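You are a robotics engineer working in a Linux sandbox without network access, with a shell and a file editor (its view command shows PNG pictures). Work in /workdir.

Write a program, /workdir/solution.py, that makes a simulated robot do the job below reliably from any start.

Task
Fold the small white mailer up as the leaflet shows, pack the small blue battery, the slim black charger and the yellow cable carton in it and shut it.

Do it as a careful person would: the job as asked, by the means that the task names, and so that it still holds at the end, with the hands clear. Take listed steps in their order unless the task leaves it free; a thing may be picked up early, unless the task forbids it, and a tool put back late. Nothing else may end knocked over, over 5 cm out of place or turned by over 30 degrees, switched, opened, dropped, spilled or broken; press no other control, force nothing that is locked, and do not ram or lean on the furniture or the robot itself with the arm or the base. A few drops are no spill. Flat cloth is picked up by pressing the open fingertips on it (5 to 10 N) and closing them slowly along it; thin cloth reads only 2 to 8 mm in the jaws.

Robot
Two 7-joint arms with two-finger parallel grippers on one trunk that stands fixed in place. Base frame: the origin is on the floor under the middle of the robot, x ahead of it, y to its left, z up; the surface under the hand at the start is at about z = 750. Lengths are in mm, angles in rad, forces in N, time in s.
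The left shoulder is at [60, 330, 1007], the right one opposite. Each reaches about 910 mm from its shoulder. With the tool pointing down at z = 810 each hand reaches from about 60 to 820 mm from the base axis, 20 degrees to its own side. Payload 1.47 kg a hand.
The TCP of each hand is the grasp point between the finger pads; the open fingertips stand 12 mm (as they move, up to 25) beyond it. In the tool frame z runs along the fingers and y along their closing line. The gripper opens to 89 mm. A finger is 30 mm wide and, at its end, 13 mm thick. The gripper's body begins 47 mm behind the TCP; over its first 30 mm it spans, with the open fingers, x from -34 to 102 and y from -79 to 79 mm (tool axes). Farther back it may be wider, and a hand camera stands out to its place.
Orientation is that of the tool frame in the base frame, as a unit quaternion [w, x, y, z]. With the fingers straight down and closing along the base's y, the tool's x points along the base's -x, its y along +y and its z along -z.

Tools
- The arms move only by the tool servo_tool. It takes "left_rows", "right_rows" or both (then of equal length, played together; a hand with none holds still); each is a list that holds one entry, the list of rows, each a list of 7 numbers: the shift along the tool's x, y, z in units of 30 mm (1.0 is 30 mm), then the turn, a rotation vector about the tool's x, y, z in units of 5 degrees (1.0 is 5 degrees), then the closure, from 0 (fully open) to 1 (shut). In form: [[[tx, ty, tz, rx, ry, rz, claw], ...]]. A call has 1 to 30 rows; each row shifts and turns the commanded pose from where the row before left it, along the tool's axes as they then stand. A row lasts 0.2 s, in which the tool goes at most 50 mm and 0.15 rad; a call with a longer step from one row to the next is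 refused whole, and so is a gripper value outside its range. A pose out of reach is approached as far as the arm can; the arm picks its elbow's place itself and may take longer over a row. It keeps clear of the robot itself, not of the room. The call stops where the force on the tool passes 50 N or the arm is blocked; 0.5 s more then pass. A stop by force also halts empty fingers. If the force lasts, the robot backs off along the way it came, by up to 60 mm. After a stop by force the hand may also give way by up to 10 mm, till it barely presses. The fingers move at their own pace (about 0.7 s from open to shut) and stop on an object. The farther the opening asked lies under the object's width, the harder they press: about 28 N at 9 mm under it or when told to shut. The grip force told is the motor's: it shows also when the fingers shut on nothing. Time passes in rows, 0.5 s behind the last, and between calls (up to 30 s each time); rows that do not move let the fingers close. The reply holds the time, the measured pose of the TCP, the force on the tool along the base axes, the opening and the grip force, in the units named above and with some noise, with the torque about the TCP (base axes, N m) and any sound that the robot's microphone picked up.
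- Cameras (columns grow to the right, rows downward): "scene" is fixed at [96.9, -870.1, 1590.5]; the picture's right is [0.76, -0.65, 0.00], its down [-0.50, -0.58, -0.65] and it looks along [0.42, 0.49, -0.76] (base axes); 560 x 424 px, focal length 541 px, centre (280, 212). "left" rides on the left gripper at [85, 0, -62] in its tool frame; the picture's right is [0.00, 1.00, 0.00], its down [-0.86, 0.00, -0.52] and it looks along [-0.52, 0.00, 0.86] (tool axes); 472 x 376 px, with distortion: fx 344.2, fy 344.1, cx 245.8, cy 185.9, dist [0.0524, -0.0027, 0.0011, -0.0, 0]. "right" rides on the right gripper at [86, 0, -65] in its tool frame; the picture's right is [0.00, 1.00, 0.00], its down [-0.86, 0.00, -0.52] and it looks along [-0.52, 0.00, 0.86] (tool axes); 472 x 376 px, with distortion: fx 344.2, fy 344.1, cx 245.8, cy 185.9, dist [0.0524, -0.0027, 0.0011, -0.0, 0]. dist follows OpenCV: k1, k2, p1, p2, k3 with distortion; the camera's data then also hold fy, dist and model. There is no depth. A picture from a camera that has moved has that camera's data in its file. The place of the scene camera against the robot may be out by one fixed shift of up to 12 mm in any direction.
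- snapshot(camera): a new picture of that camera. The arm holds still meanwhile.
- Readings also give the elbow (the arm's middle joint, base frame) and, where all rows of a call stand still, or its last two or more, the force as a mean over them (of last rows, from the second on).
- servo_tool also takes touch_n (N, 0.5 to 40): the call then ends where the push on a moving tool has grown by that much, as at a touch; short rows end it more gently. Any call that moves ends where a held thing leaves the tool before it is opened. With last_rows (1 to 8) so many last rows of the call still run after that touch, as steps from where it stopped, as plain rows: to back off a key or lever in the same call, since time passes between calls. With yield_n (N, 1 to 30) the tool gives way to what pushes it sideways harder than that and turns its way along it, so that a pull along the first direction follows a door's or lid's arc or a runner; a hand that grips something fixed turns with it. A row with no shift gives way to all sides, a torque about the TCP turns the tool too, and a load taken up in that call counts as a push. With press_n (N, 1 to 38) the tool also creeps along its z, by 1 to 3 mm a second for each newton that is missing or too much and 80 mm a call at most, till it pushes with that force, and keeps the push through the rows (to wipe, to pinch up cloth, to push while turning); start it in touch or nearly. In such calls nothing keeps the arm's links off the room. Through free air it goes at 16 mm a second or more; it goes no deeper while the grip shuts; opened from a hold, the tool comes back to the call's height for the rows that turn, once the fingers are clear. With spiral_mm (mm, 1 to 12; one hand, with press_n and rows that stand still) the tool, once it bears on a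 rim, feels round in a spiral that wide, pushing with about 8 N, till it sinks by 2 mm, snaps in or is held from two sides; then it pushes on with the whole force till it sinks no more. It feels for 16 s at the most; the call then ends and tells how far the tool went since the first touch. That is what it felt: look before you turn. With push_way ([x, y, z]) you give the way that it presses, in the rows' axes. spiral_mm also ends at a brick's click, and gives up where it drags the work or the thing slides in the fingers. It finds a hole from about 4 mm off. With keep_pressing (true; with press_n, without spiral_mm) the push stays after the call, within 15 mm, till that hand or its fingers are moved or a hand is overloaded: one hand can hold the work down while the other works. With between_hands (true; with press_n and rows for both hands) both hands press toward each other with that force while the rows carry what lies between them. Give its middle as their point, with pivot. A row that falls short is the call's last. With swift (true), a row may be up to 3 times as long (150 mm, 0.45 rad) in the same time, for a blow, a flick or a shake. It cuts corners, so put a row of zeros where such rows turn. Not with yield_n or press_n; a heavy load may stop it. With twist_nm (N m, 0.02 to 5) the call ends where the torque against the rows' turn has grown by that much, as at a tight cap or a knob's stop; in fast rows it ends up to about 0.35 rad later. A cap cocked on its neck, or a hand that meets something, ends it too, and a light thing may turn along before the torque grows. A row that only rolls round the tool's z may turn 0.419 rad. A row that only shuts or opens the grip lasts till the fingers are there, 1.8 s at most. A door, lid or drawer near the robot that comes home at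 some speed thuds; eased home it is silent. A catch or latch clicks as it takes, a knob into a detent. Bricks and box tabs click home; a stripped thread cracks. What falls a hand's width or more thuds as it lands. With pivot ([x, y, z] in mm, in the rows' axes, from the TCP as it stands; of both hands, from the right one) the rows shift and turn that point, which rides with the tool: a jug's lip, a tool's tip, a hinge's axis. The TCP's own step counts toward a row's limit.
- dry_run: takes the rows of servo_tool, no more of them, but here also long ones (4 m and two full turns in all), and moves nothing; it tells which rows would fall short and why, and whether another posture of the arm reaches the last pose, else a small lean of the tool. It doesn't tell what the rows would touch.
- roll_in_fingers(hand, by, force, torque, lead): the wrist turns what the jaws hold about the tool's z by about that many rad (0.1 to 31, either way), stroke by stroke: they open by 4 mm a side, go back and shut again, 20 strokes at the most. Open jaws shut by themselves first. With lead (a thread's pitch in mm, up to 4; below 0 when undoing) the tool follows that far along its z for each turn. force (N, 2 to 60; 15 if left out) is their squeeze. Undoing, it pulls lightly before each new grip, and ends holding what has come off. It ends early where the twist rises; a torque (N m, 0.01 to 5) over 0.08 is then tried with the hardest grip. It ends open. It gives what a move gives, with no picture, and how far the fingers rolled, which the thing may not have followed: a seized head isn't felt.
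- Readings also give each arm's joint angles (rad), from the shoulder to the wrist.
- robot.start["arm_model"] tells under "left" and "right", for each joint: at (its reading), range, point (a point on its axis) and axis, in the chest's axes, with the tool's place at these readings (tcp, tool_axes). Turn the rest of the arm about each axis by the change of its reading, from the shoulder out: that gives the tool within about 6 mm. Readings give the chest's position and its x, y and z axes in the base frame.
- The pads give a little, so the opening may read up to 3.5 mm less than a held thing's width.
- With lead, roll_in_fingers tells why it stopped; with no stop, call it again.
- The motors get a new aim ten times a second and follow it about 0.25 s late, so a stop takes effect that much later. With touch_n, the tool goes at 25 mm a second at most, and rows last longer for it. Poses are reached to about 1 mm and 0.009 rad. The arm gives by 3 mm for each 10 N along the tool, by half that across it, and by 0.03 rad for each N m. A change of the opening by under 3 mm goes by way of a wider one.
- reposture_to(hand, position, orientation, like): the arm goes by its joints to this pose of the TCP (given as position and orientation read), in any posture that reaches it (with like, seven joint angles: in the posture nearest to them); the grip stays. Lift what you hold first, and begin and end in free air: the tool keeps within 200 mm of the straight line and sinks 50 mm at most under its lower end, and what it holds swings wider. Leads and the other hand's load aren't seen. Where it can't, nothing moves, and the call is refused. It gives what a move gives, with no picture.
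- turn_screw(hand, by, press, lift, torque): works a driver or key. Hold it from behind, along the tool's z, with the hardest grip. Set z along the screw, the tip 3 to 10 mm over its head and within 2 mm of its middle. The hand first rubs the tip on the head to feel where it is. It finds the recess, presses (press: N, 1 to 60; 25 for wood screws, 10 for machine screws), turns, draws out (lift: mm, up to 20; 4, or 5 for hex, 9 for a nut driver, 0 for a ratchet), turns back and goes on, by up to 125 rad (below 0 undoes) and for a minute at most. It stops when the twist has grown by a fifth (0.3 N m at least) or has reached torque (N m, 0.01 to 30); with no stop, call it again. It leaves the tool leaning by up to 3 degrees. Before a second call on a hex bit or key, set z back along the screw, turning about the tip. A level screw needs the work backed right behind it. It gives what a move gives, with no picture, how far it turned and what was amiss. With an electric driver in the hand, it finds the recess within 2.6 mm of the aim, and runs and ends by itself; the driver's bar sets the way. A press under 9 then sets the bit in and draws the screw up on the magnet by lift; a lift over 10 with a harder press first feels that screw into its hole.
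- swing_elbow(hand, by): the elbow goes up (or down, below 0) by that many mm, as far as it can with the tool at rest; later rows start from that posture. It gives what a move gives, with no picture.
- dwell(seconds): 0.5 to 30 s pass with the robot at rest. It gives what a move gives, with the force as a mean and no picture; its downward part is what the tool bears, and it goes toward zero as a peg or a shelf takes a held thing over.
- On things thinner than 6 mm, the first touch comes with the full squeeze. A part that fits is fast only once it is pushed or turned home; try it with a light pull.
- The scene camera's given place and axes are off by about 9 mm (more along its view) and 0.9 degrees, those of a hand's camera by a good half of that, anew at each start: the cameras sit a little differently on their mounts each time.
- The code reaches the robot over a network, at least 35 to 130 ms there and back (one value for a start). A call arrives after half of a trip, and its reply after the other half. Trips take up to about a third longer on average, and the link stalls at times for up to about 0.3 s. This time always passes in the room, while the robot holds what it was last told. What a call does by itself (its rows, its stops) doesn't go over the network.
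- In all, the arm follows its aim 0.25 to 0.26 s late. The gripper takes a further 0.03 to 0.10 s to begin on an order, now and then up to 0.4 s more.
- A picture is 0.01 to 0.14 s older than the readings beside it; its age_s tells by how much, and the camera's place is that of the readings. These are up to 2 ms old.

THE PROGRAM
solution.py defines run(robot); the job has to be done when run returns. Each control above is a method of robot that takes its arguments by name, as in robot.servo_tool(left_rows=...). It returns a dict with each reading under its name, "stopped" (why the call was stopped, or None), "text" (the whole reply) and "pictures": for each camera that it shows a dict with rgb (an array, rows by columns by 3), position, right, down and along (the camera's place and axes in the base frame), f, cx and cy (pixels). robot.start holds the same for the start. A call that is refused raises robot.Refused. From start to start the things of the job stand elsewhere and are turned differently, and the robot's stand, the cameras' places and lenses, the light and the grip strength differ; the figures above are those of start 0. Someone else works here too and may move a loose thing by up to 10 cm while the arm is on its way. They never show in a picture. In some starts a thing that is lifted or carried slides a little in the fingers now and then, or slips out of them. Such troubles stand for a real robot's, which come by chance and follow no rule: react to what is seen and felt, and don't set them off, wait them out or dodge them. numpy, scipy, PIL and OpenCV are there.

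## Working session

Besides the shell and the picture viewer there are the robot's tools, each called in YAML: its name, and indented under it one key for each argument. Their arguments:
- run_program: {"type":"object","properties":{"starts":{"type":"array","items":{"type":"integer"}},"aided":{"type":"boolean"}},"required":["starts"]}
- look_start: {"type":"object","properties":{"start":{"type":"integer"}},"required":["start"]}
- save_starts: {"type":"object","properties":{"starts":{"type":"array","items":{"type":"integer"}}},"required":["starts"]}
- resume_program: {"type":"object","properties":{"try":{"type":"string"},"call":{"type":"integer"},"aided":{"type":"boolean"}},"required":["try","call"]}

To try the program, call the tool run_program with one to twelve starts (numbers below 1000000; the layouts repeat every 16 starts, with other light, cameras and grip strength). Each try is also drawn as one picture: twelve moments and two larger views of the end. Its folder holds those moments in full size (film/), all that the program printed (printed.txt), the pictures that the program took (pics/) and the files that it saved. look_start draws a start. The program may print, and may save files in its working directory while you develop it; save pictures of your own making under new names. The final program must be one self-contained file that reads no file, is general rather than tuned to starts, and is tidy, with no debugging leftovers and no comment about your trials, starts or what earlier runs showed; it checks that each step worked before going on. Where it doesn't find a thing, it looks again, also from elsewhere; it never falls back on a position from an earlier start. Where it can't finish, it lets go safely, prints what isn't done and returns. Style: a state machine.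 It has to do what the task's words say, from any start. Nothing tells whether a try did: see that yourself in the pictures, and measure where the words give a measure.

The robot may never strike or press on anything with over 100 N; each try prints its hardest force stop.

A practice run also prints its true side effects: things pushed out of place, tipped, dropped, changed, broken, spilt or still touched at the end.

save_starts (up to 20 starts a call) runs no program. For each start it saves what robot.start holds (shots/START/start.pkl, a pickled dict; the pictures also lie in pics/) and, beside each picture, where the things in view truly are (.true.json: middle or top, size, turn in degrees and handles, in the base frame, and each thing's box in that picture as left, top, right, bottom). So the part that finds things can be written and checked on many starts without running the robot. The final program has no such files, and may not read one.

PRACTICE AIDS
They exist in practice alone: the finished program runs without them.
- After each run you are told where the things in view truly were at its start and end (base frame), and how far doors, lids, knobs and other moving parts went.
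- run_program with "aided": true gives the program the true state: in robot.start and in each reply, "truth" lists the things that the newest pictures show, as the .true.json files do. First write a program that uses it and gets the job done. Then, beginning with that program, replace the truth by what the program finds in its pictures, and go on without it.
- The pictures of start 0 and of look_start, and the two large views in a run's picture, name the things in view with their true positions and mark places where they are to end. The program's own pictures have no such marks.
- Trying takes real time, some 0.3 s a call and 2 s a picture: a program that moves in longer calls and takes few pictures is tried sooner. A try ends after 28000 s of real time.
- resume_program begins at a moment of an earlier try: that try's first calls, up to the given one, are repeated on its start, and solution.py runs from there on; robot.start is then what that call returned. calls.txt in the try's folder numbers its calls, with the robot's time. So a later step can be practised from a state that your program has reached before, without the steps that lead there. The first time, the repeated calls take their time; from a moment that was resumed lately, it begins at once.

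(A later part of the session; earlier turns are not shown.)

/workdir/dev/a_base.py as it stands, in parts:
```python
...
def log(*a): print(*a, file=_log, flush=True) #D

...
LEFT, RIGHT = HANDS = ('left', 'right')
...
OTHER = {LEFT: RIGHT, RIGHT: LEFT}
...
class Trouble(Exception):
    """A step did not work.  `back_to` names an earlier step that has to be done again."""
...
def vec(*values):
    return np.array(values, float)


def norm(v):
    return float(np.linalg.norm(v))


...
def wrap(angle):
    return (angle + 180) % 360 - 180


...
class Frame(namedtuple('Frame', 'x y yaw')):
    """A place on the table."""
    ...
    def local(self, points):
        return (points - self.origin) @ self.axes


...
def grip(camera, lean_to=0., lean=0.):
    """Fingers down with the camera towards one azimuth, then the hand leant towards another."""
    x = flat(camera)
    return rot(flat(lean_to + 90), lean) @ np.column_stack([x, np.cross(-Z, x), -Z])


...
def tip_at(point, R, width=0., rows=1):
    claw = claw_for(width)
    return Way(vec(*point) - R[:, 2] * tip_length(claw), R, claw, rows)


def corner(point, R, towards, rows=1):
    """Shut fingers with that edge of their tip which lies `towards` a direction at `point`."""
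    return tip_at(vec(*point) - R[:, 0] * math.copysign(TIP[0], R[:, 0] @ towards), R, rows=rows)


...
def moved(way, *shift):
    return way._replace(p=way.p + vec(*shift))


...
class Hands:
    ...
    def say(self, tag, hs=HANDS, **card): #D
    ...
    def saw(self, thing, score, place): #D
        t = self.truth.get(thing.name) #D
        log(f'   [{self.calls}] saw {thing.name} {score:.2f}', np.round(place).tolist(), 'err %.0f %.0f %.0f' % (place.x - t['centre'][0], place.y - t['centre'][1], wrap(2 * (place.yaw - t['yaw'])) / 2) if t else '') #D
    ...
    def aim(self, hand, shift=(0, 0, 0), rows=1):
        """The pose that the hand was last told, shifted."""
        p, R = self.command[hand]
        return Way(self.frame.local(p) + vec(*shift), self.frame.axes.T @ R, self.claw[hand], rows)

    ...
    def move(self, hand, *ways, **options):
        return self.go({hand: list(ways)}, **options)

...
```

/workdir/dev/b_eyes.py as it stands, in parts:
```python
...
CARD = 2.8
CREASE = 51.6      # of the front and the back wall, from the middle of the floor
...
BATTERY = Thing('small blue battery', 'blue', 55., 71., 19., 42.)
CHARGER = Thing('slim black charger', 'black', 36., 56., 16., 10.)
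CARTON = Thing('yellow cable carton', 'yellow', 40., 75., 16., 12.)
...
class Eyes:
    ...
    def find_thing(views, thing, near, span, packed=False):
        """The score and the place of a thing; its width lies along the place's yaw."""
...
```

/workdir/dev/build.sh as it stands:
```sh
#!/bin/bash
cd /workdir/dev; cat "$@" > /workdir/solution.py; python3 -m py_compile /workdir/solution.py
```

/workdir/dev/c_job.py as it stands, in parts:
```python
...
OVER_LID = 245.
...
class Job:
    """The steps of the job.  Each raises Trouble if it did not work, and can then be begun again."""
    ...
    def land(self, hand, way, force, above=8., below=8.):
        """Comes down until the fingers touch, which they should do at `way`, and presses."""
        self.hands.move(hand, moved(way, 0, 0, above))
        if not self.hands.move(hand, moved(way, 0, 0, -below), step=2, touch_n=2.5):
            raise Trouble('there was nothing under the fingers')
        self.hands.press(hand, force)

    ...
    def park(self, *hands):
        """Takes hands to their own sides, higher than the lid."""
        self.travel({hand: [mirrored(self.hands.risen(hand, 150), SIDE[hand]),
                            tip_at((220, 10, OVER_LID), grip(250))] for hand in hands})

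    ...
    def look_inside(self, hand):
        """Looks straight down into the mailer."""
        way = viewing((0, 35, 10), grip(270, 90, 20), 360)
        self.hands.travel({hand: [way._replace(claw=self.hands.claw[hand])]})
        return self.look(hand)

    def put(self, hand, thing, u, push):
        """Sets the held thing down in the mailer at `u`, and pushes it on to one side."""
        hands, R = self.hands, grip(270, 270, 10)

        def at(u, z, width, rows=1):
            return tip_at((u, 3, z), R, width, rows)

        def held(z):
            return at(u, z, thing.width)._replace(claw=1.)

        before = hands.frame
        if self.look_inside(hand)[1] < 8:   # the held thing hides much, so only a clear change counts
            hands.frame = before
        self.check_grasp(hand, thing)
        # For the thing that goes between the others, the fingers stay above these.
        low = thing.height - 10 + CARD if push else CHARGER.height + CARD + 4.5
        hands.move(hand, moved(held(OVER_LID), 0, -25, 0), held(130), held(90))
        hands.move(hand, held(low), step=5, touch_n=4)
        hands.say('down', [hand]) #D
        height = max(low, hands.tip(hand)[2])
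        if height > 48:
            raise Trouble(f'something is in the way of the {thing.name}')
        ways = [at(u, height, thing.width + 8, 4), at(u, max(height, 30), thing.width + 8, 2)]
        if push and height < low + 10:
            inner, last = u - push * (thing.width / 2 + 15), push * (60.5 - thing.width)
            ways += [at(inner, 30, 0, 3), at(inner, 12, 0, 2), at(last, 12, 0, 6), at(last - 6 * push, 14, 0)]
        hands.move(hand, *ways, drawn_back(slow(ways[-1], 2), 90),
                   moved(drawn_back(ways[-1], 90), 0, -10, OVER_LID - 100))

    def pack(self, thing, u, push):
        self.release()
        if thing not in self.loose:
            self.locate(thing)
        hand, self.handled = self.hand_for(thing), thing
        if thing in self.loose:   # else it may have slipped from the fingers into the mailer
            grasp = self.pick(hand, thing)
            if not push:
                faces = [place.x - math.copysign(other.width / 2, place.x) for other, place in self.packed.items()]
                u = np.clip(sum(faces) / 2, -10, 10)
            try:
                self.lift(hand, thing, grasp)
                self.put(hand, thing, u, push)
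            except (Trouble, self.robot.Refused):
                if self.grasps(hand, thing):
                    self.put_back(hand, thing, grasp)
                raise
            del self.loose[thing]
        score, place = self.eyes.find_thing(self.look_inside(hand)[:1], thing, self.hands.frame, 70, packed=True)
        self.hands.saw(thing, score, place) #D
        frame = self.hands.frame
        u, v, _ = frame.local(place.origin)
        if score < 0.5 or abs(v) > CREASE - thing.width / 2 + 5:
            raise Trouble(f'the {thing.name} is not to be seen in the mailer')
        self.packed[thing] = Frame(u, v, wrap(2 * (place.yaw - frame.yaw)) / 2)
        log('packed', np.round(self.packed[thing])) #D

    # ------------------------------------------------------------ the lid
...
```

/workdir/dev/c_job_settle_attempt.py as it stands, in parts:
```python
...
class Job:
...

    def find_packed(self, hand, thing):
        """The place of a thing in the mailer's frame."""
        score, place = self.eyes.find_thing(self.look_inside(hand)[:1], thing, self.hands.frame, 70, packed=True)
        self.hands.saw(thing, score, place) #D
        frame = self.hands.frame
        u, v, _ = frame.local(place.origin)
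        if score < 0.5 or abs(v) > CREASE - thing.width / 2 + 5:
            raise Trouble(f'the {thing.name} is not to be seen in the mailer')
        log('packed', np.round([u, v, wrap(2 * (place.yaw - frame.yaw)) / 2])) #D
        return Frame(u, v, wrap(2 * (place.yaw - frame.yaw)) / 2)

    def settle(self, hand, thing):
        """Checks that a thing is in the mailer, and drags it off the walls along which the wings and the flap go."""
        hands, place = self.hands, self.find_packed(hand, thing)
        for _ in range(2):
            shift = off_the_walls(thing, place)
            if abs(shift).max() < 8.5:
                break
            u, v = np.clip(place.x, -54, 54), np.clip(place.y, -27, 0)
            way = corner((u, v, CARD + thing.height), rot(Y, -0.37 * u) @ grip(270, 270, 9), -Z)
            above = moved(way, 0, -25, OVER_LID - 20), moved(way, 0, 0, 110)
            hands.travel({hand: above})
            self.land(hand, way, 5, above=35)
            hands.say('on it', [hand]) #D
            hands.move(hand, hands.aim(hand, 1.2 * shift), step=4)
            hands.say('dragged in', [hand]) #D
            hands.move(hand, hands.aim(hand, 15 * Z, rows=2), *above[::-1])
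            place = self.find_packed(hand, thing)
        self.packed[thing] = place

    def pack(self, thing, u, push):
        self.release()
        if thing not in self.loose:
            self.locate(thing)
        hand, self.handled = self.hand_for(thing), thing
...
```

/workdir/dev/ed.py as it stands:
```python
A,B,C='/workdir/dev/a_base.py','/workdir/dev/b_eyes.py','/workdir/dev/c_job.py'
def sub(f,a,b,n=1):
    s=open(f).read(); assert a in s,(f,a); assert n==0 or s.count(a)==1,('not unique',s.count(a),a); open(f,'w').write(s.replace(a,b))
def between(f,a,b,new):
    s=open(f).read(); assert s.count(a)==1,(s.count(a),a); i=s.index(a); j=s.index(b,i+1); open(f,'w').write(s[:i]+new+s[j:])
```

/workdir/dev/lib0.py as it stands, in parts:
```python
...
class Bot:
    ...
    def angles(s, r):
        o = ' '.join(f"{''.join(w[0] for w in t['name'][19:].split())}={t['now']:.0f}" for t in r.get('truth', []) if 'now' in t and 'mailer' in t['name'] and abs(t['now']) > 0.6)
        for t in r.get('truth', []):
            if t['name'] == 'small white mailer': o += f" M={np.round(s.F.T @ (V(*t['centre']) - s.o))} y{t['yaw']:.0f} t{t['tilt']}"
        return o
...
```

View /workdir/pics/a.png

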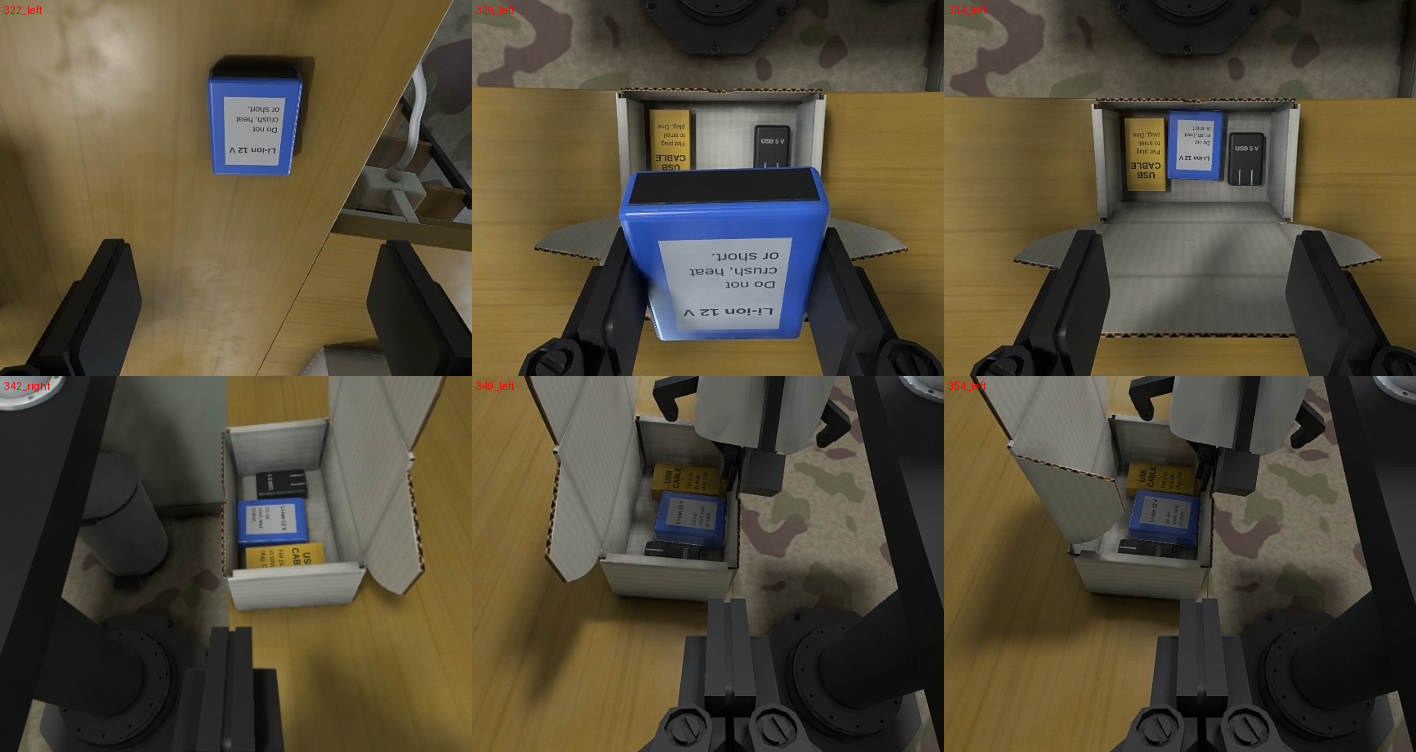

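```bash
cd /workdir && cat dev/x9.py | head -50; sed -n 150,247p dev/c_job.py; sed -n 873,886p dev/c_job.py; grep -h "packed \[" runs/10[0-8]_*/log.txt 2>/dev/null | head -70 | awk '{printf "%s | ", $0}' | sed 's/packed//g' | cut -c1-2500
```

```text
def run(robot):
    job = Job(robot); h = job.hands; h.frame = Frame(380, -36, -90)
    def show(tag):
        print(tag, 't%.1f' % h.reading['clock'], np.round(h.measured(RIGHT)[0]), np.round(h.joints(RIGHT), 2), np.round(h.force(RIGHT)))
    job.park(*HANDS); show('parked')
    R = grip(66, -114, 55)
    for gx, gy in ((365, -220), (350, -250), (330, -215)):
        way = job.within(BASE, corner((465, -45, 45), R, -Z))
        h.travel({RIGHT: descent(way)}); h.move(RIGHT, way); show('on')
        try:
            h.move(RIGHT, h.aim(RIGHT, vec(gx - 465, gy + 45, 0) @ h.frame.axes), step=15); show('dragged')
            h.move(RIGHT, h.aim(RIGHT, 15 * Z, rows=2), *clenched(descent(h.aim(RIGHT))[::-1]))
        except Trouble as t: print(t, [l for l in h.reading['text'].split('\n') if 'reach' in l])
        show('retreat')
        try: job.rise(RIGHT)
        except Trouble as t: print('RISE', t, [l for l in h.reading['text'].split('\n') if 'reach' in l])
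        show('risen'); job.park(RIGHT); show('parked')


class Job:
    """The steps of the job.  Each raises Trouble if it did not work, and can then be begun again."""

    def __init__(self, robot):
        self.robot = robot
        self.hands = Hands(robot)
        self.eyes = Eyes(robot)
        self.angles = {}     # the creases as they are believed to stand
        self.edge = None     # the x of the table's front edge
        self.home = None     # the place near that edge where the mailer is worked on
        self.held = None     # the hand on the front wall
        self.loose = {}      # where the things lie that are not packed yet
        self.packed = {}     # where the others lie in the mailer
        self.fence = {}      # the y up to which the table beside a thing is sure to be free
        self.handled = None  # the last thing that the fingers went for; it may have fallen
        self.missed = BASE   # the last place where a close look did not show a thing
        self.lost = False    # whether the mailer has to be searched for
        self.surveyed = False   # whether that has just been done
        self.doubts = []     # how else the creases may stand if the present step breaks off, the flattest first

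    # ------------------------------------------------------------ small moves

    def own(self, hand, *ways, **options):
        """Plays ways that are written for the right hand."""
        return self.hands.move(hand, *(mirrored(way, SIDE[hand]) for way in ways), **options)

    def travel(self, ways):
        self.hands.travel({hand: [mirrored(way, SIDE[hand]) for way in path] for hand, path in ways.items()})

    def within(self, frame, way):
        """A way that is given in another frame."""
        own = self.hands.frame
        return way._replace(p=own.local(frame.world(way.p)), R=own.axes.T @ frame.axes @ way.R)

    def ease(self, hand, frame, way):
        return self.hands.arm[hand].ease(frame.world(way.p), frame.axes @ way.R)

    def land(self, hand, way, force, above=8., below=8.):
        """Comes down until the fingers touch, which they should do at `way`, and presses."""
        self.hands.move(hand, moved(way, 0, 0, above))
        if not self.hands.move(hand, moved(way, 0, 0, -below), step=2, touch_n=2.5):
            raise Trouble('there was nothing under the fingers')
        self.hands.press(hand, force)

    def rise(self, hand):
        """Opens a hand a little and takes it up, higher than the lid."""
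        hands = self.hands
        if hands.tip(hand)[2] < OVER_LID - 20:
            way = hands.unloaded(hand, rows=4)
            if hands.width(hand) > 1:
                way = way._replace(claw=claw_for(min(hands.width(hand) + 16, FULL_OPENING)))
            hands.move(hand, way)
            back = drawn_back(slow(way, 1), 70)
            try:
                hands.travel({hand: [back, moved(back, 0, 0, max(0., OVER_LID - back.p[2]))]})
            except Trouble:   # an arm that is folded too tightly to draw back gains room as the hand stands up
                upright = way._replace(p=vec(*hands.tip(hand)[:2], OVER_LID), R=grip(lean_and_camera(way.R)[1]))
                hands.move(hand, upright, step=20, turn=0.08)

    def withdraw(self):
        """Lets go of the mailer and takes both hands up."""
        self.release()
        in_turn(HANDS, self.rise)

    # ------------------------------------------------------------ looking

    def look(self, hand):
        """Finds the mailer anew near where it was.  Returns the picture, and how far it has moved in mm."""
        view, before = self.eyes.view(hand), self.hands.frame
        place, angles, share = self.eyes.fit([view], before, self.angles)
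        if share < 0.8:   # a wall that is hard to see may have been taken for another edge
            firm = self.eyes.fit([view], before, self.angles, firm=True)
            place, angles, share = firm if firm[2] > share else (place, angles, share)
        self.hands.seen(place, angles, share, before); self.hands.keep('look', [view], frame=tuple(before), angles=self.angles, held=bool(self.held)) #D
        certain, self.surveyed = self.held or self.surveyed, False
        if share < (0.4 if certain else 0.7):
            self.lost = True
            raise Trouble('the mailer is not where it was')
        shift = before.local(place.origin)
        if self.held:   # the fingers tell the rest better than the camera does
            if abs(shift[1]) > 10 or abs(wrap(place.yaw - before.yaw)) > 8:
                raise Trouble('the mailer has slid in the fingers')
            along = (shift[0] + SIDE[hand] * SIDE_VIEW_ERROR) * X
            place = Frame(*before.world(along)[:2], before.yaw)
            self.held = self.held._replace(anchor=self.held.anchor - along)
        self.hands.frame = place
        if not self.angles.get('left outer'):   # after that the walls stand firm
            self.angles = angles
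        return view, norm(shift) + 1.5 * abs(wrap(place.yaw - before.yaw))

    def views_from(self, poses):
        """Pictures from poses in the base frame.  The hand that is further over on the other's side goes first."""
        in_turn(sorted(poses, key=lambda hand: -SIDE[hand] * self.hands.measured(hand)[0][1]),
                lambda hand: self.hands.travel({hand: [self.within(BASE, poses[hand])]}))
        return [self.eyes.view(hand) for hand in poses]


    def drag(self, hand, thing, goals):
        """Presses on top of a thing and drags it to one of some places."""
        hands, (goal, way) = self.hands, self.plan_drag(hand, thing, goals)
        log('drag', thing.name, np.round(self.loose[thing]), np.round(goal), 'lean', round(math.degrees(norm(lean_and_camera(way.R)[0]))), [round(self.room(hand, thing, place, way)) for place in (self.loose[thing], goal)]) #D
        way = self.approach(hand, thing, way)
        hands.move(hand, slow(drawn_back(way, 40), 4))
        self.land(hand, way, 8, above=12)
        shift = (goal.origin - self.loose[thing].origin) @ hands.frame.axes
        hands.move(hand, hands.aim(hand, shift), step=8)
        hands.say('dragged', [hand]) #D
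        hands.move(hand, hands.aim(hand, 15 * Z, rows=2), *clenched(descent(hands.aim(hand))[::-1]))
        self.loose[thing] = goal._replace(yaw=self.loose[thing].yaw)

 [-53.   7.   0.] |  [49.  3.  0.] |  [-5. -1.  5.] |  [-55.   5.  -0.] |  [51.  3.  1.] |  [-5.  7. -0.] |  [-53.   7.   0.] |  [51.  3. -0.] |  [-1. -4.  4.] |  [-52.  10.   1.] |  [49.  4.  1.] |  [-3.  5. -2.] |  [-54.   4.  -1.] |  [50.  0.  0.] |  [-5. -2. -3.] |  [-55.   8.  -0.] |  [50.  3. -0.] |  [-6.  4.  3.] | 
```

```bash
cd /workdir && grep -n "^def grip" -A12 dev/a_base.py; grep -n "^def corner" -A10 dev/a_base.py dev/c_job.py; grep -n "^def tip_at" -A6 dev/a_base.py; grep -n "^def descent" -A6 dev/*.py | head -8; grep -n "^def viewing" -A8 dev/a_base.py dev/c_job.py; grep -n "def hold" -A32 dev/c_job.py | sed -n 1,90p
```

```text
126:def grip(camera, lean_to=0., lean=0.):
127-    """Fingers down with the camera towards one azimuth, then the hand leant towards another."""
128-    x = flat(camera)
129-    return rot(flat(lean_to + 90), lean) @ np.column_stack([x, np.cross(-Z, x), -Z])
130-
131-
132-def lean_and_camera(R):
133-    """The reverse of `grip`: the lean as a rotation vector, and the camera's azimuth."""
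134-    axis = np.cross(-Z, R[:, 2])
135-    lean = axis / norm(axis) * math.atan2(norm(axis), -R[2, 2]) if norm(axis) > 1e-9 else np.zeros(3)
136-    return lean, heading(expm(-lean) @ R[:, 0])
137-
138-
dev/a_base.py:144:def corner(point, R, towards, rows=1):
dev/a_base.py-145-    """Shut fingers with that edge of their tip which lies `towards` a direction at `point`."""
dev/a_base.py-146-    return tip_at(vec(*point) - R[:, 0] * math.copysign(TIP[0], R[:, 0] @ towards), R, rows=rows)
dev/a_base.py-147-
dev/a_base.py-148-
dev/a_base.py-149-def viewing(point, R, distance, width=0.):
dev/a_base.py-150-    """The hand's camera looks at `point` from this distance."""
dev/a_base.py-151-    return Way(vec(*point) - R @ (CAMERA + distance * GAZE), R, claw_for(width), 1)
dev/a_base.py-152-
dev/a_base.py-153-
dev/a_base.py-154-def moved(way, *shift):
139:def tip_at(point, R, width=0., rows=1):
140-    claw = claw_for(width)
141-    return Way(vec(*point) - R[:, 2] * tip_length(claw), R, claw, rows)
142-
143-
144-def corner(point, R, towards, rows=1):
145-    """Shut fingers with that edge of their tip which lies `towards` a direction at `point`."""
dev/c_job.py:90:def descent(way):
dev/c_job.py-91-    """Two poses on the way down to a thing: one higher than the lid, and one from which the camera sees it well."""
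dev/c_job.py-92-    near = drawn_back(way, 130)._replace(claw=min(way.claw, claw_for(70)))
dev/c_job.py-93-    return moved(near, 0, 0, OVER_LID + 15 - near.p[2]), near
dev/c_job.py-94-
dev/c_job.py-95-
dev/c_job.py-96-def gap(one, other):
--
dev/a_base.py:149:def viewing(point, R, distance, width=0.):
dev/a_base.py-150-    """The hand's camera looks at `point` from this distance."""
dev/a_base.py-151-    return Way(vec(*point) - R @ (CAMERA + distance * GAZE), R, claw_for(width), 1)
dev/a_base.py-152-
dev/a_base.py-153-
dev/a_base.py-154-def moved(way, *shift):
dev/a_base.py-155-    return way._replace(p=way.p + vec(*shift))
dev/a_base.py-156-
dev/a_base.py-157-
28:def holding(spot, azimuth, z):
29-    """Shut fingers that lean away from the other hand, with their lowest edge over a spot."""
30-    return corner((*spot, z), grip(azimuth, azimuth, 25), -Z)
31-
32-
33-def on_front_wall(lift, angle, radius):
34-    """Shut fingers against the outside of the front wall."""
35-    def wall(radius):
36-        hinge = vec(np.interp(angle, (21, 90), (24, 50)), -CREASE, CARD / 2)
37-        return hinge + rot(X, -angle) @ vec(0, -radius, -CARD / 2)
38-
39-    camera, forwards, outwards = lift
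40-    R = rot(Y, outwards) @ grip(camera, 270, forwards)
41-    point = wall(radius) if angle > 72 else wall(WALL) + R[:, 2] * min(WALL - radius, wall(WALL)[2] - 12)
42-    return corner(point, R, Y)
43-
44-
45-def behind_panel(R, hinge, azimuth, back, radius, clear=0.):
46-    """Shut fingers against the outside of an upright panel that points from `hinge` towards `azimuth`."""
47-    normal = flat(azimuth + 90 * back)
48-    half = TIP[0] * abs(R[:, 0] @ normal) + TIP[1] * abs(R[:, 1] @ normal)
49-    return tip_at(vec(*hinge) + radius * flat(azimuth) + (CARD / 2 + half + clear) * normal, R)
50-
51-
52-def from_the_side(azimuth, lean=69., roll=0.):
53-    """A nearly level hand with its camera up."""
54-    return grip(180 + azimuth + roll, azimuth, lean)
55-
56-
57-def behind_front_ear(angle, out=0., clear=0.):
58-    R = from_the_side(np.interp(angle, (60, 140), (20, -3)), 65, np.interp(angle, (60, 140), (0, -14)))
59-    hinge = 84.7 + out, -CREASE - np.interp(angle, (160, 174), (0, 2.5)), 26
60-    return behind_panel(R, hinge, angle, -1, np.interp(angle, (110, 160), (32, 24)), clear)
--
326:    def hold(self, hand, low=False, swing=False):
327-        """The hand clamps the front wall, brings the mailer before the other hand and holds it down.
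328-
329-        A `low` hold reaches to the floor and has its camera outwards, clear of a hand over the side wall.
330-        With `swing` the other hand needs room to swing a panel round.  Returns that hand's picture.
331-        """
332-        hands, worker = self.hands, OTHER[hand]
333-        stance = Stance(SIDE[hand], 50, 8.5, 0, 7, 4) if low else Stance(SIDE[hand], 40, 30, 180, 0, 5)
334-        inward, outward = FROM_BESIDE, viewing((50, -20, 20), grip(350, 0, 7), 320)
335-        if not self.held or self.held[:2] != (hand, stance):
336-            self.release()
337-            self.travel({worker: self.by_way_of_side(worker, FROM_BESIDE),
338-                         hand: self.by_way_of_side(hand, outward if low else inward)})
339-            self.look(hand)
340-            self.pinch(hand, stance)
341-        place, frame = self.home, hands.frame
342-        if worker == RIGHT and swing:   # the further from the table's edge, the more may stand on the right
343-            place = place._replace(y=place.y + max(0., place.x - self.edge - 110))
344-        if norm(place.origin - frame.origin) > 15 or frame.x < 370 or abs(wrap(place.yaw - frame.yaw)) > 6:
345-            self.shift_to(place)
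346-        hands.press(hand, 14)
347-        self.follow()
348-        self.travel({worker: [inward]})
349-        hands.say('held') #D
350-        return self.look(worker)[0]
351-
352-    def by_way_of_side(self, hand, way):
353-        """A path that does any large roll beside the mailer."""
354-        up = mirrored(self.hands.risen(hand, 150), SIDE[hand])
355-        camera, goal = lean_and_camera(up.R)[1], lean_and_camera(way.R)[1]
356-        if abs(wrap(goal - camera)) < 50:
357-            return [up, way]
358-        return [up, tip_at((160, -30, 175), grip(camera)), tip_at((170, -20, 175), grip(goal)), way]
```

```bash
cd /workdir && grep -n "self.angles\b.*=\|self.angles.update\|self.angles\[.*\] =" dev/c_job.py | cut -c1-170; sed -n 248,283p dev/c_job.py; grep -n "^def clearance" -B22 -A12 dev/a_base.py dev/c_job.py | cut -c1-160; grep -n "^def open_mailer" -A8 dev/c_job.py
```

```text
159:        self.angles = {}     # the creases as they are believed to stand
223:            firm = self.eyes.fit([view], before, self.angles, firm=True)
225:        self.hands.seen(place, angles, share, before); self.hands.keep('look', [view], frame=tuple(before), angles=self.angles, held=bool(self.held)) #D
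239:            self.angles = angles
271:                self.hands.frame, self.angles, self.doubts = place, angles, []
292:        self.angles['front'] = 90. - stance.tilt
323:        self.angles['front'] = 86. if self.angles.get('left outer') else 76.
470:            self.angles['front'] = max(0., 0.585 * (angle - 14))
493:        self.angles['front'] = 74.
519:        self.angles.update(back=19., tipped=15.)
559:        self.angles['tipped'] = 0.
590:        self.angles.update({'back': 86., 'left back ear': -15., 'right back ear': -15.})
614:                self.angles[f'{hand} {name} ear'] = 88.
617:        self.angles['back'] = 65.
738:        self.angles['back'] = 86.
750:            self.angles.update(unfolded)
751:            if self.angles['back'] < 83 or hand == LEFT:
754:            self.angles = shut
769:        self.angles = angles
1074:        self.angles.update(lid=0., flap=45.)
1101:        self.angles.update(lid=45., flap=52.)   # as they spring back unless the flap gets in
    def survey(self):
        """Looks over the table from above, finds the mailer and the table's edge, and calibrates the cameras."""
        first = self.edge is None
        views = [self.eyes.view(hand, self.robot.start) for hand in HANDS] if first else []
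        for count, (x, y, z, camera, lean) in enumerate(
                ((360, 130, 400, 180, 20), (480, 220, 330, 120, 0), (520, 110, 380, 180, 18), (400, 250, 400, 150, 0))):
            views += self.views_from({
                hand: tip_at((x, -side * y, z), grip(180 + side * (180 - camera), 0, lean), FULL_OPENING)
                for hand, side in SIDE.items()})
            if not count:
                continue
            near = None if first or count == 3 else self.hands.frame
            # A panel that is wrongly thought raised costs the match nothing, so the first good match is taken.
            found = [self.eyes.find_mailer(views[-4:], {**self.angles, **doubt}, near) for doubt in [{}, *self.doubts]]
            best = max(share for *_, share in found)
            log('   doubts', [({k: round(v) for k, v in a.items()}, round(float(s), 2)) for _, a, s in found]) #D
            place, angles, share = next(match for match in found if match[2] > best - 0.04)
            if first:
                place, angles, share = self.eyes.fit(views, place, angles, calibrate=True)
                self.edge = self.eyes.table_edge(views, place.x - 80)
            self.hands.keep('survey', views, frame=tuple(place), angles=self.angles) #D
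            self.hands.seen(place, angles, share, place); log('edge', self.edge, {h: np.round(m, 1).tolist() for h, m in self.eyes.mount.items()}) #D
            if share > 0.68 and self.edge:
                self.hands.frame, self.angles, self.doubts = place, angles, []
                self.lost, self.surveyed = False, True
                x = max(self.edge + 70, 350.)
                y = np.clip(place.y - 20, np.interp(x, (400, 460), (-45, 25)), 90)
                self.home = self.home or Frame(x, y, SQUARE)
                return
            views = views[-2:]
        self.edge = None if first else self.edge
        raise Trouble('the mailer is not to be seen')

    # ------------------------------------------------------------ holding the front wall

    def pinch(self, hand, stance):
dev/c_job.py-107-def tightness(*margins):
dev/c_job.py-108-    return sum(max(0, 40 - margin) ** 2 for margin in margins)
dev/c_job.py-109-
dev/c_job.py-110-
dev/c_job.py-111-def distances(points, cuboid):
dev/c_job.py-112-    """How far some points lie from a cuboid, which is given by a frame and two corners."""
dev/c_job.py-113-    frame, low, high = cuboid
dev/c_job.py-114-    return np.linalg.norm(frame.local(points) - np.clip(frame.local(points), low, high), axis=1)
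dev/c_job.py-115-
dev/c_job.py-116-
dev/c_job.py-117-def on_edge(thing):
dev/c_job.py-118-    """The shapes that a thing has when it stands on its long edge and on its end."""
dev/c_job.py-119-    return [thing._replace(width=thing.height, length=length, height=height)
dev/c_job.py-120-            for length, height in itertools.permutations((thing.length, thing.width))]
dev/c_job.py-121-
dev/c_job.py-122-
dev/c_job.py-123-def open_mailer(frame):
dev/c_job.py-124-    """The cuboids around the box, the wings and the lid."""
dev/c_job.py-125-    return [(frame, (-90, -60, 0), (90, 60, RIM)), (frame, (-132, 45, 0), (132, 90, 160)),
dev/c_job.py-126-            (frame, (-78, 45, 0), (78, 95, 222))]
dev/c_job.py-127-
dev/c_job.py-128-
dev/c_job.py:129:def clearance(p, R, width, obstacles):
dev/c_job.py-130-    """How far a hand, taken as a cluster of balls, keeps from some cuboids."""
dev/c_job.py-131-    finger = (width / 2 + 3, 10, 12), (width / 2 + 16, -28, 13), (62, -60, 17), (62, -85, 16)
dev/c_job.py-132-    balls = np.array([(0, side * y, z, radius) for side in (-1, 1) for y, z, radius in finger]
dev/c_job.py-133-                     + [(0, 0, -85, 42), (-38, 0, -105, 22), (0, 0, -150, 48), (0, 0, -215, 48)]
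dev/c_job.py-134-                     + [(85, 0, -68, 21), (65, 0, -112, 18)])
dev/c_job.py-135-    return min((distances(p + balls[:, :3] @ R.T, cuboid) - balls[:, 3]).min() for cuboid in obstacles)
dev/c_job.py-136-
dev/c_job.py-137-
dev/c_job.py-138-def in_turn(hands, move):
dev/c_job.py-139-    """Moves one hand after the other.  A hand that is hindered gets another turn later."""
dev/c_job.py-140-    waiting, spare_turns = list(hands), 4
dev/c_job.py-141-    while waiting:
123:def open_mailer(frame):
124-    """The cuboids around the box, the wings and the lid."""
125-    return [(frame, (-90, -60, 0), (90, 60, RIM)), (frame, (-132, 45, 0), (132, 90, 160)),
126-            (frame, (-78, 45, 0), (78, 95, 222))]
127-
128-
129-def clearance(p, R, width, obstacles):
130-    """How far a hand, taken as a cluster of balls, keeps from some cuboids."""
131-    finger = (width / 2 + 3, 10, 12), (width / 2 + 16, -28, 13), (62, -60, 17), (62, -85, 16)
```

```bash
cd /workdir && sed -n 740,772p dev/c_job.py; grep -n "^def tip_length" -A3 dev/a_base.py; grep -n "    def press" -A22 dev/a_base.py;  grep -n "    def aim" -A8 dev/a_base.py; grep -n "def hand_for" -A6 dev/c_job.py; grep -n "def fold_wing" -A12 dev/c_job.py
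```

```text
    def fold_side(self, hand):
        hands = self.hands
        view = self.hold(OTHER[hand], low=True)
        creases = [f'{hand} {name}' for name in ('outer', 'top', 'inner')]
        shut = {**self.angles, **dict.fromkeys(creases, 90.), 'front': 86., 'back': 86., 'lid': 1., 'tipped': 0.}
        unfolded = dict.fromkeys(creases, 0.)
        if self.angles.get(creases[0]) and self.eyes.stands_out(view, hands.frame, shut, unfolded) < 0.4:
            self.roll_over_again(hand)
        else:
            hands.heard = ''
            self.angles.update(unfolded)
            if self.angles['back'] < 83 or hand == LEFT:
                self.stand_back_wall(hand)
            self.raise_side(hand)
            self.angles = shut
            self.roll_over(hand)
        self.lower_inner_wall(hand)
        self.latch_side(hand, dict.fromkeys(creases, 55.))

    def fold_wing(self, hand):
        R = from_the_side(-10)
        self.hold(OTHER[hand], swing=True)
        self.travel({hand: [tip_at((170, -10, 125), R), behind_wing(0, 50, 28)]})
        self.swing_in(hand, behind_wing)
        angles = {**self.angles, f'{hand} wing': 90.}
        self.hands.say('wing', **{hand[0] + 'lw': 90}) #D
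        self.travel({hand: [tip_at((150, 0, 170), R), FROM_BESIDE]})
        if self.eyes.stands_out(self.eyes.view(hand), self.hands.frame, angles, {f'{hand} wing': 20.}) > 0.5:
            raise Trouble('the wing still stands out')
        self.angles = angles

    # ------------------------------------------------------------ packing

121:def tip_length(claw):
122-    """How far the fingertips stand beyond the TCP."""
123-    return float(np.interp(claw, np.linspace(0, 1, 9), [12.1, 16.4, 19.6, 22.0, 23.8, 24.9, 25.4, 25.2, 24.4]))
124-
472:    def press(self, hand, force):
473-        """Builds up a downward push in two steps."""
474-        for share in (0.75, 1.):
475-            self.move(hand, self.bearing(hand, share * force * Z))
476-
318:    def aim(self, hand, shift=(0, 0, 0), rows=1):
319-        """The pose that the hand was last told, shifted."""
320-        p, R = self.command[hand]
321-        return Way(self.frame.local(p) + vec(*shift), self.frame.axes.T @ R, self.claw[hand], rows)
322-
323-    def risen(self, hand, height):
324-        return self.aim(hand, max(0., height - self.tip(hand)[2]) * Z)
325-
326-    def unloaded(self, hand, shift=(0, 0, 0), rows=1):
825:    def hand_for(self, thing):
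826-        """Chooses the hand on a thing's side, and parks the other."""
827-        hand = LEFT if self.loose.get(thing, self.home).y > self.hands.frame.y else RIGHT
828-        self.park(OTHER[hand])
829-        return hand
830-
831-    def approach(self, hand, thing, way):
759:    def fold_wing(self, hand):
760-        R = from_the_side(-10)
761-        self.hold(OTHER[hand], swing=True)
762-        self.travel({hand: [tip_at((170, -10, 125), R), behind_wing(0, 50, 28)]})
763-        self.swing_in(hand, behind_wing)
764-        angles = {**self.angles, f'{hand} wing': 90.}
765-        self.hands.say('wing', **{hand[0] + 'lw': 90}) #D
766-        self.travel({hand: [tip_at((150, 0, 170), R), FROM_BESIDE]})
767-        if self.eyes.stands_out(self.eyes.view(hand), self.hands.frame, angles, {f'{hand} wing': 20.}) > 0.5:
768-            raise Trouble('the wing still stands out')
769-        self.angles = angles
770-
771-    # ------------------------------------------------------------ packing
```

```bash
cd /workdir && PYTHONPATH=dev python3 - <<'E'
from ed import *
sub(C, '''        score, place = self.eyes.find_thing(self.look_inside(hand)[:1], thing, self.hands.frame, 70, packed=True)
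        self.hands.saw(thing, score, place) #D
        frame = self.hands.frame
        u, v, _ = frame.local(place.origin)
        if score < 0.5 or abs(v) > CREASE - thing.width / 2 + 5:
            raise Trouble(f'the {thing.name} is not to be seen in the mailer')
        self.packed[thing] = Frame(u, v, wrap(2 * (place.yaw - frame.yaw)) / 2)
        log('packed', np.round(self.packed[thing])) #D
''', '''        place = self.find_packed(hand, thing)
        for _ in range(3):
            if norm(out_of_the_way(thing, place)) > 3:
                self.slide(hand, thing, place)
                place = self.find_packed(hand, thing)
        self.packed[thing] = place
''')
sub(C, '''    def pack(self, thing, u, push):
''', '''    def find_packed(self, hand, thing):
        """The place of a thing in the mailer's frame."""
        score, place = self.eyes.find_thing(self.look_inside(hand)[:1], thing, self.hands.frame, 70, packed=True)
        self.hands.saw(thing, score, place) #D
        frame = self.hands.frame
        u, v, _ = frame.local(place.origin)
        log('packed', np.round([u, v, wrap(2 * (place.yaw - frame.yaw)) / 2]), round(score, 2), np.round(frame, 1)) #D
        if score < 0.5 or abs(v) > CREASE - thing.width / 2 + 5:
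            raise Trouble(f'the {thing.name} is not to be seen in the mailer')
        return Frame(u, v, wrap(2 * (place.yaw - frame.yaw)) / 2)

    def slide(self, hand, thing, place):
        """Presses lightly on a packed thing and slides it out of the way of the lid."""
        hands = self.hands
        spot = np.clip(place.x, -50, 50), max(place.y - 15, -32), CARD + thing.height
        way = corner(spot, grip(270, 270, 10), -Z)
        hands.move(hand, moved(way, 0, -15, OVER_LID - 20), moved(way, 0, 0, 110), moved(way, 0, 0, 60))
        self.land(hand, way, 5, above=26)
        hands.say('on it', [hand]) #D
        hands.move(hand, hands.aim(hand, out_of_the_way(thing, place)), step=3)
        hands.say('slid', [hand]) #D
        hands.move(hand, hands.aim(hand, 15 * Z, rows=2), hands.aim(hand, 90 * Z), hands.aim(hand, (0, -25, 220)))

    def pack(self, thing, u, push):
''')
sub(C, '''def open_mailer(frame):
''', '''def out_of_the_way(thing, place):
    """The shift that takes a packed thing from under the flap and the wings, which come down along the walls."""
    u, v, _ = abs(place.axes) @ vec(thing.width, thing.length, 0) / 2
    inward = abs(place.x) + u - 70 if abs(place.x) + u > 76.5 else 0
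    back = min(v - 34, 47 - v) - place.y if place.y - v < -42 else 0
    return vec(-math.copysign(inward, place.x), max(back, 0), 0)


def open_mailer(frame):
''')
E
cat > dev/x11.py <<'E'


def run(robot):
    job = Job(robot); h = job.hands; h.frame = Frame(445, 7, -90)
    job.edge, job.home = 375., Frame(445, 7, -90)
    job.angles = {'front': 86., 'back': 86., 'lid': 1., 'tipped': 0.}
    for hand in HANDS:
        job.angles.update({f'{hand} {n}': 90. for n in ('outer', 'top', 'inner')})
        job.angles.update({f'{hand} {n} ear': 88. for n in ('front', 'back')})
    for thing in (CARTON, CHARGER): job.find_packed(LEFT, thing)
    place = job.find_packed(LEFT, BATTERY)
    for _ in range(3):
        print(np.round(place, 1), np.round(out_of_the_way(BATTERY, place), 1), np.round(h.frame, 1))
        if norm(out_of_the_way(BATTERY, place)) > 3:
            job.slide(LEFT, BATTERY, place)
            place = job.find_packed(LEFT, BATTERY)
    # the other two: outwards against the walls, and back
    global out_of_the_way_
    for hand, thing, s in ((LEFT, CHARGER, -1), (RIGHT, CARTON, 1)):
        job.park(OTHER[hand])
        place = job.find_packed(hand, thing)
        real = globals()['out_of_the_way']
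        globals()['out_of_the_way'] = lambda t, p: vec(s * 12, -20 if thing is CHARGER else -8, 0)
        job.slide(hand, thing, place)
        globals()['out_of_the_way'] = real
        place = job.find_packed(hand, thing)
        for _ in range(3):
            print(thing.name, np.round(place, 1), np.round(out_of_the_way(thing, place), 1), np.round(h.frame, 1))
            if norm(out_of_the_way(thing, place)) > 3:
                job.slide(hand, thing, place)
                place = job.find_packed(hand, thing)
E
dev/build.sh a_base.py b_eyes.py c_job.py x11.py; grep -n "class Frame" -A22 dev/a_base.py | head -30
```

```text
91:class Frame(namedtuple('Frame', 'x y yaw')):
92-    """A place on the table."""
93-
94-    @property
95-    def origin(self):
96-        return vec(self.x, self.y, TABLE)
97-
98-    @property
99-    def axes(self):
100-        return rot(Z, self.yaw)
101-
102-    def world(self, points):
103-        return points @ self.axes.T + self.origin
104-
105-    def local(self, points):
106-        return (points - self.origin) @ self.axes
107-
108-
109-BASE = Frame(0., 0., 0.)
110-
111-
112-# ---------------------------------------------------------------- hand poses
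113-
```

resume_program:
  try: "109_start257"
  call: 330

```text
start 257: the program crashed; ended at 788 s after 5 calls; force stops 0; side effects: none; picture: runs/110_start257/film.png
truly, at the start (base frame, mm): small white mailer middle [592.0, -20.0, 751.0], turned 159.0 degrees; small blue battery middle [719.0, 205.0, 759.0], turned -171.0 degrees; small white mailer inside top [591.0, -24.0, 753.0], turned 159.0 degrees; slim black charger middle [636.0, -304.0, 758.0], turned 56.0 degrees; yellow cable carton middle [799.0, -206.0, 758.0], turned -159.0 degrees; small white mailer right front ear middle [521.0, 94.0, 751.0], turned to -0.0 degrees (shut 90.0, open 0.0); small white mailer right inner wall middle [416.0, 47.0, 751.0], turned to -0.0 degrees (shut 90.0, open 0.0); small white mailer right wall top middle [448.0, 35.0, 751.0], turned to -0.0 degrees (shut 90.0, open 0.0); small white mailer right outer wall middle [480.0, 22.0, 751.0], turned to -0.0 degrees (shut 90.0, open 0.0); small white mailer right back ear middle [463.0, -58.0, 751.0], turned to 0.0 degrees (shut 90.0, open 0.0); small white mailer front wall middle [622.0, 57.0, 751.0], turned to 0.0 degrees (shut 90.0, open 0.0); small white mailer right lid wing middle [440.0, -138.0, 751.0], turned to 0.0 degrees (shut 90.0, open 0.0); small white mailer back wall middle [563.0, -98.0, 751.0], turned to -0.0 degrees (shut 90.0, open 0.0); small white mailer tuck flap middle [507.0, -247.0, 751.0], turned to -0.0 degrees (shut 90.0, open 0.0); small white mailer lid middle [534.0, -174.0, 751.0], turned to -0.0 degrees (shut 90.0, open 0.0); small white mailer left front ear middle [722.0, 18.0, 751.0], turned to -0.0 degrees (shut 90.0, open 0.0)
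truly, at the end (base frame, mm): small white mailer middle [518.0, 84.0, 803.0], turned -13.0 degrees; small blue battery middle [735.0, 319.0, 759.0], turned -179.0 degrees; small white mailer inside top [518.0, 85.0, 799.0], turned -13.0 degrees; slim black charger middle [408.0, 57.0, 758.0], turned 92.0 degrees; yellow cable carton middle [438.0, -43.0, 758.0], turned -89.0 degrees; small white mailer front wall middle [525.0, 114.0, 859.0], turned to 81.3 degrees (shut 90.0, open 0.0); small white mailer left outer wall middle [416.0, 130.0, 803.0], turned to 46.6 degrees (shut 90.0, open 0.0); small white mailer left wall top middle [397.0, 160.0, 803.0], turned to -5.7 degrees (shut 90.0, open 0.0); small white mailer left back ear middle [441.0, 132.0, 774.0], turned to 89.6 degrees (shut 90.0, open 0.0); small white mailer right outer wall middle [635.0, 57.0, 803.0], turned to -1.1 degrees (shut 90.0, open 0.0); small white mailer back wall middle [525.0, 115.0, 751.0], turned to 89.9 degrees (shut 90.0, open 0.0); small white mailer right back ear middle [607.0, 95.0, 774.0], turned to 90.4 degrees (shut 90.0, open 0.0); small white mailer left inner wall middle [386.0, 192.0, 803.0], turned to 18.7 degrees (shut 90.0, open 0.0); small white mailer right wall top middle [669.0, 49.0, 803.0], turned to 0.5 degrees (shut 90.0, open 0.0); small white mailer right inner wall middle [702.0, 41.0, 803.0], turned to 0.7 degrees (shut 90.0, open 0.0); small white mailer lid middle [543.0, 194.0, 752.0], turned to 0.5 degrees (shut 90.0, open 0.0)
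truly, parts that move: small white mailer right front ear turns from 90 (shut) to 0 (open) degrees: -0 at the start, -28.3 to 159.2 on the way, 84.1 at the end; small white mailer right inner wall turns from 90 (shut) to 0 (open) degrees: -0 at the start, -0.4 to 1 on the way, 0.7 at the end; small white mailer right wall top turns from 90 (shut) to 0 (open) degrees: -0 at the start, -0.9 to 1.5 on the way, 0.5 at the end; small white mailer right outer wall turns from 90 (shut) to 0 (open) degrees: -0 at the start, -1.1 to 7.8 on the way, -1.1 at the end; small white mailer right back ear turns from 90 (shut) to 0 (open) degrees: 0 at the start, -49.6 to 172 on the way, 90.4 at the end; small white mailer front wall turns from 90 (shut) to 0 (open) degrees: 0 at the start, 0 to 147.6 on the way, 81.3 at the end; small white mailer right lid wing turns from 90 (shut) to 0 (open) degrees: 0 at the start, 0 to 1.5 on the way, 1.2 at the end; small white mailer back wall turns from 90 (shut) to 0 (open) degrees: -0 at the start, -0 to 155.1 on the way, 89.9 at the end
Traceback (most recent call last):
  File "solution.py", line 2043, in run
    for thing in (CARTON, CHARGER): job.find_packed(LEFT, thing)
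                                    ~~~~~~~~~~~~~~~^^^^^^^^^^^^^
  File "solution.py", line 1848, in find_packed
    score, place = self.eyes.find_thing(self.look_inside(hand)[:1], thing, self.hands.frame, 70, packed=True)
                                        ~~~~~~~~~~~~~~~~^^^^^^
  File "solution.py", line 1815, in look_inside
    return self.look(hand)
           ~~~~~~~~~^^^^^^
  File "solution.py", line 1069, in look
    raise Trouble('the mailer is not where it was')
<run_path>.Trouble: the mailer is not where it was
```

```bash
cd /workdir && dev/build.sh a_base.py b_eyes.py c_job.py && python3 - <<'E'
s=open('solution.py').read()
a="tip_at((u, 3, z), R, width, rows)"; assert a in s
s=s.replace(a,"tip_at((u, {CHARGER: -22, CARTON: -10, BATTERY: -12}[thing], z), R, width, rows)")
a="push * (60.5 - thing.width)"; assert a in s
s=s.replace(a,"push * (69 - thing.width)")
open('solution.py','w').write(s)
E
```

```text
(no output)
```

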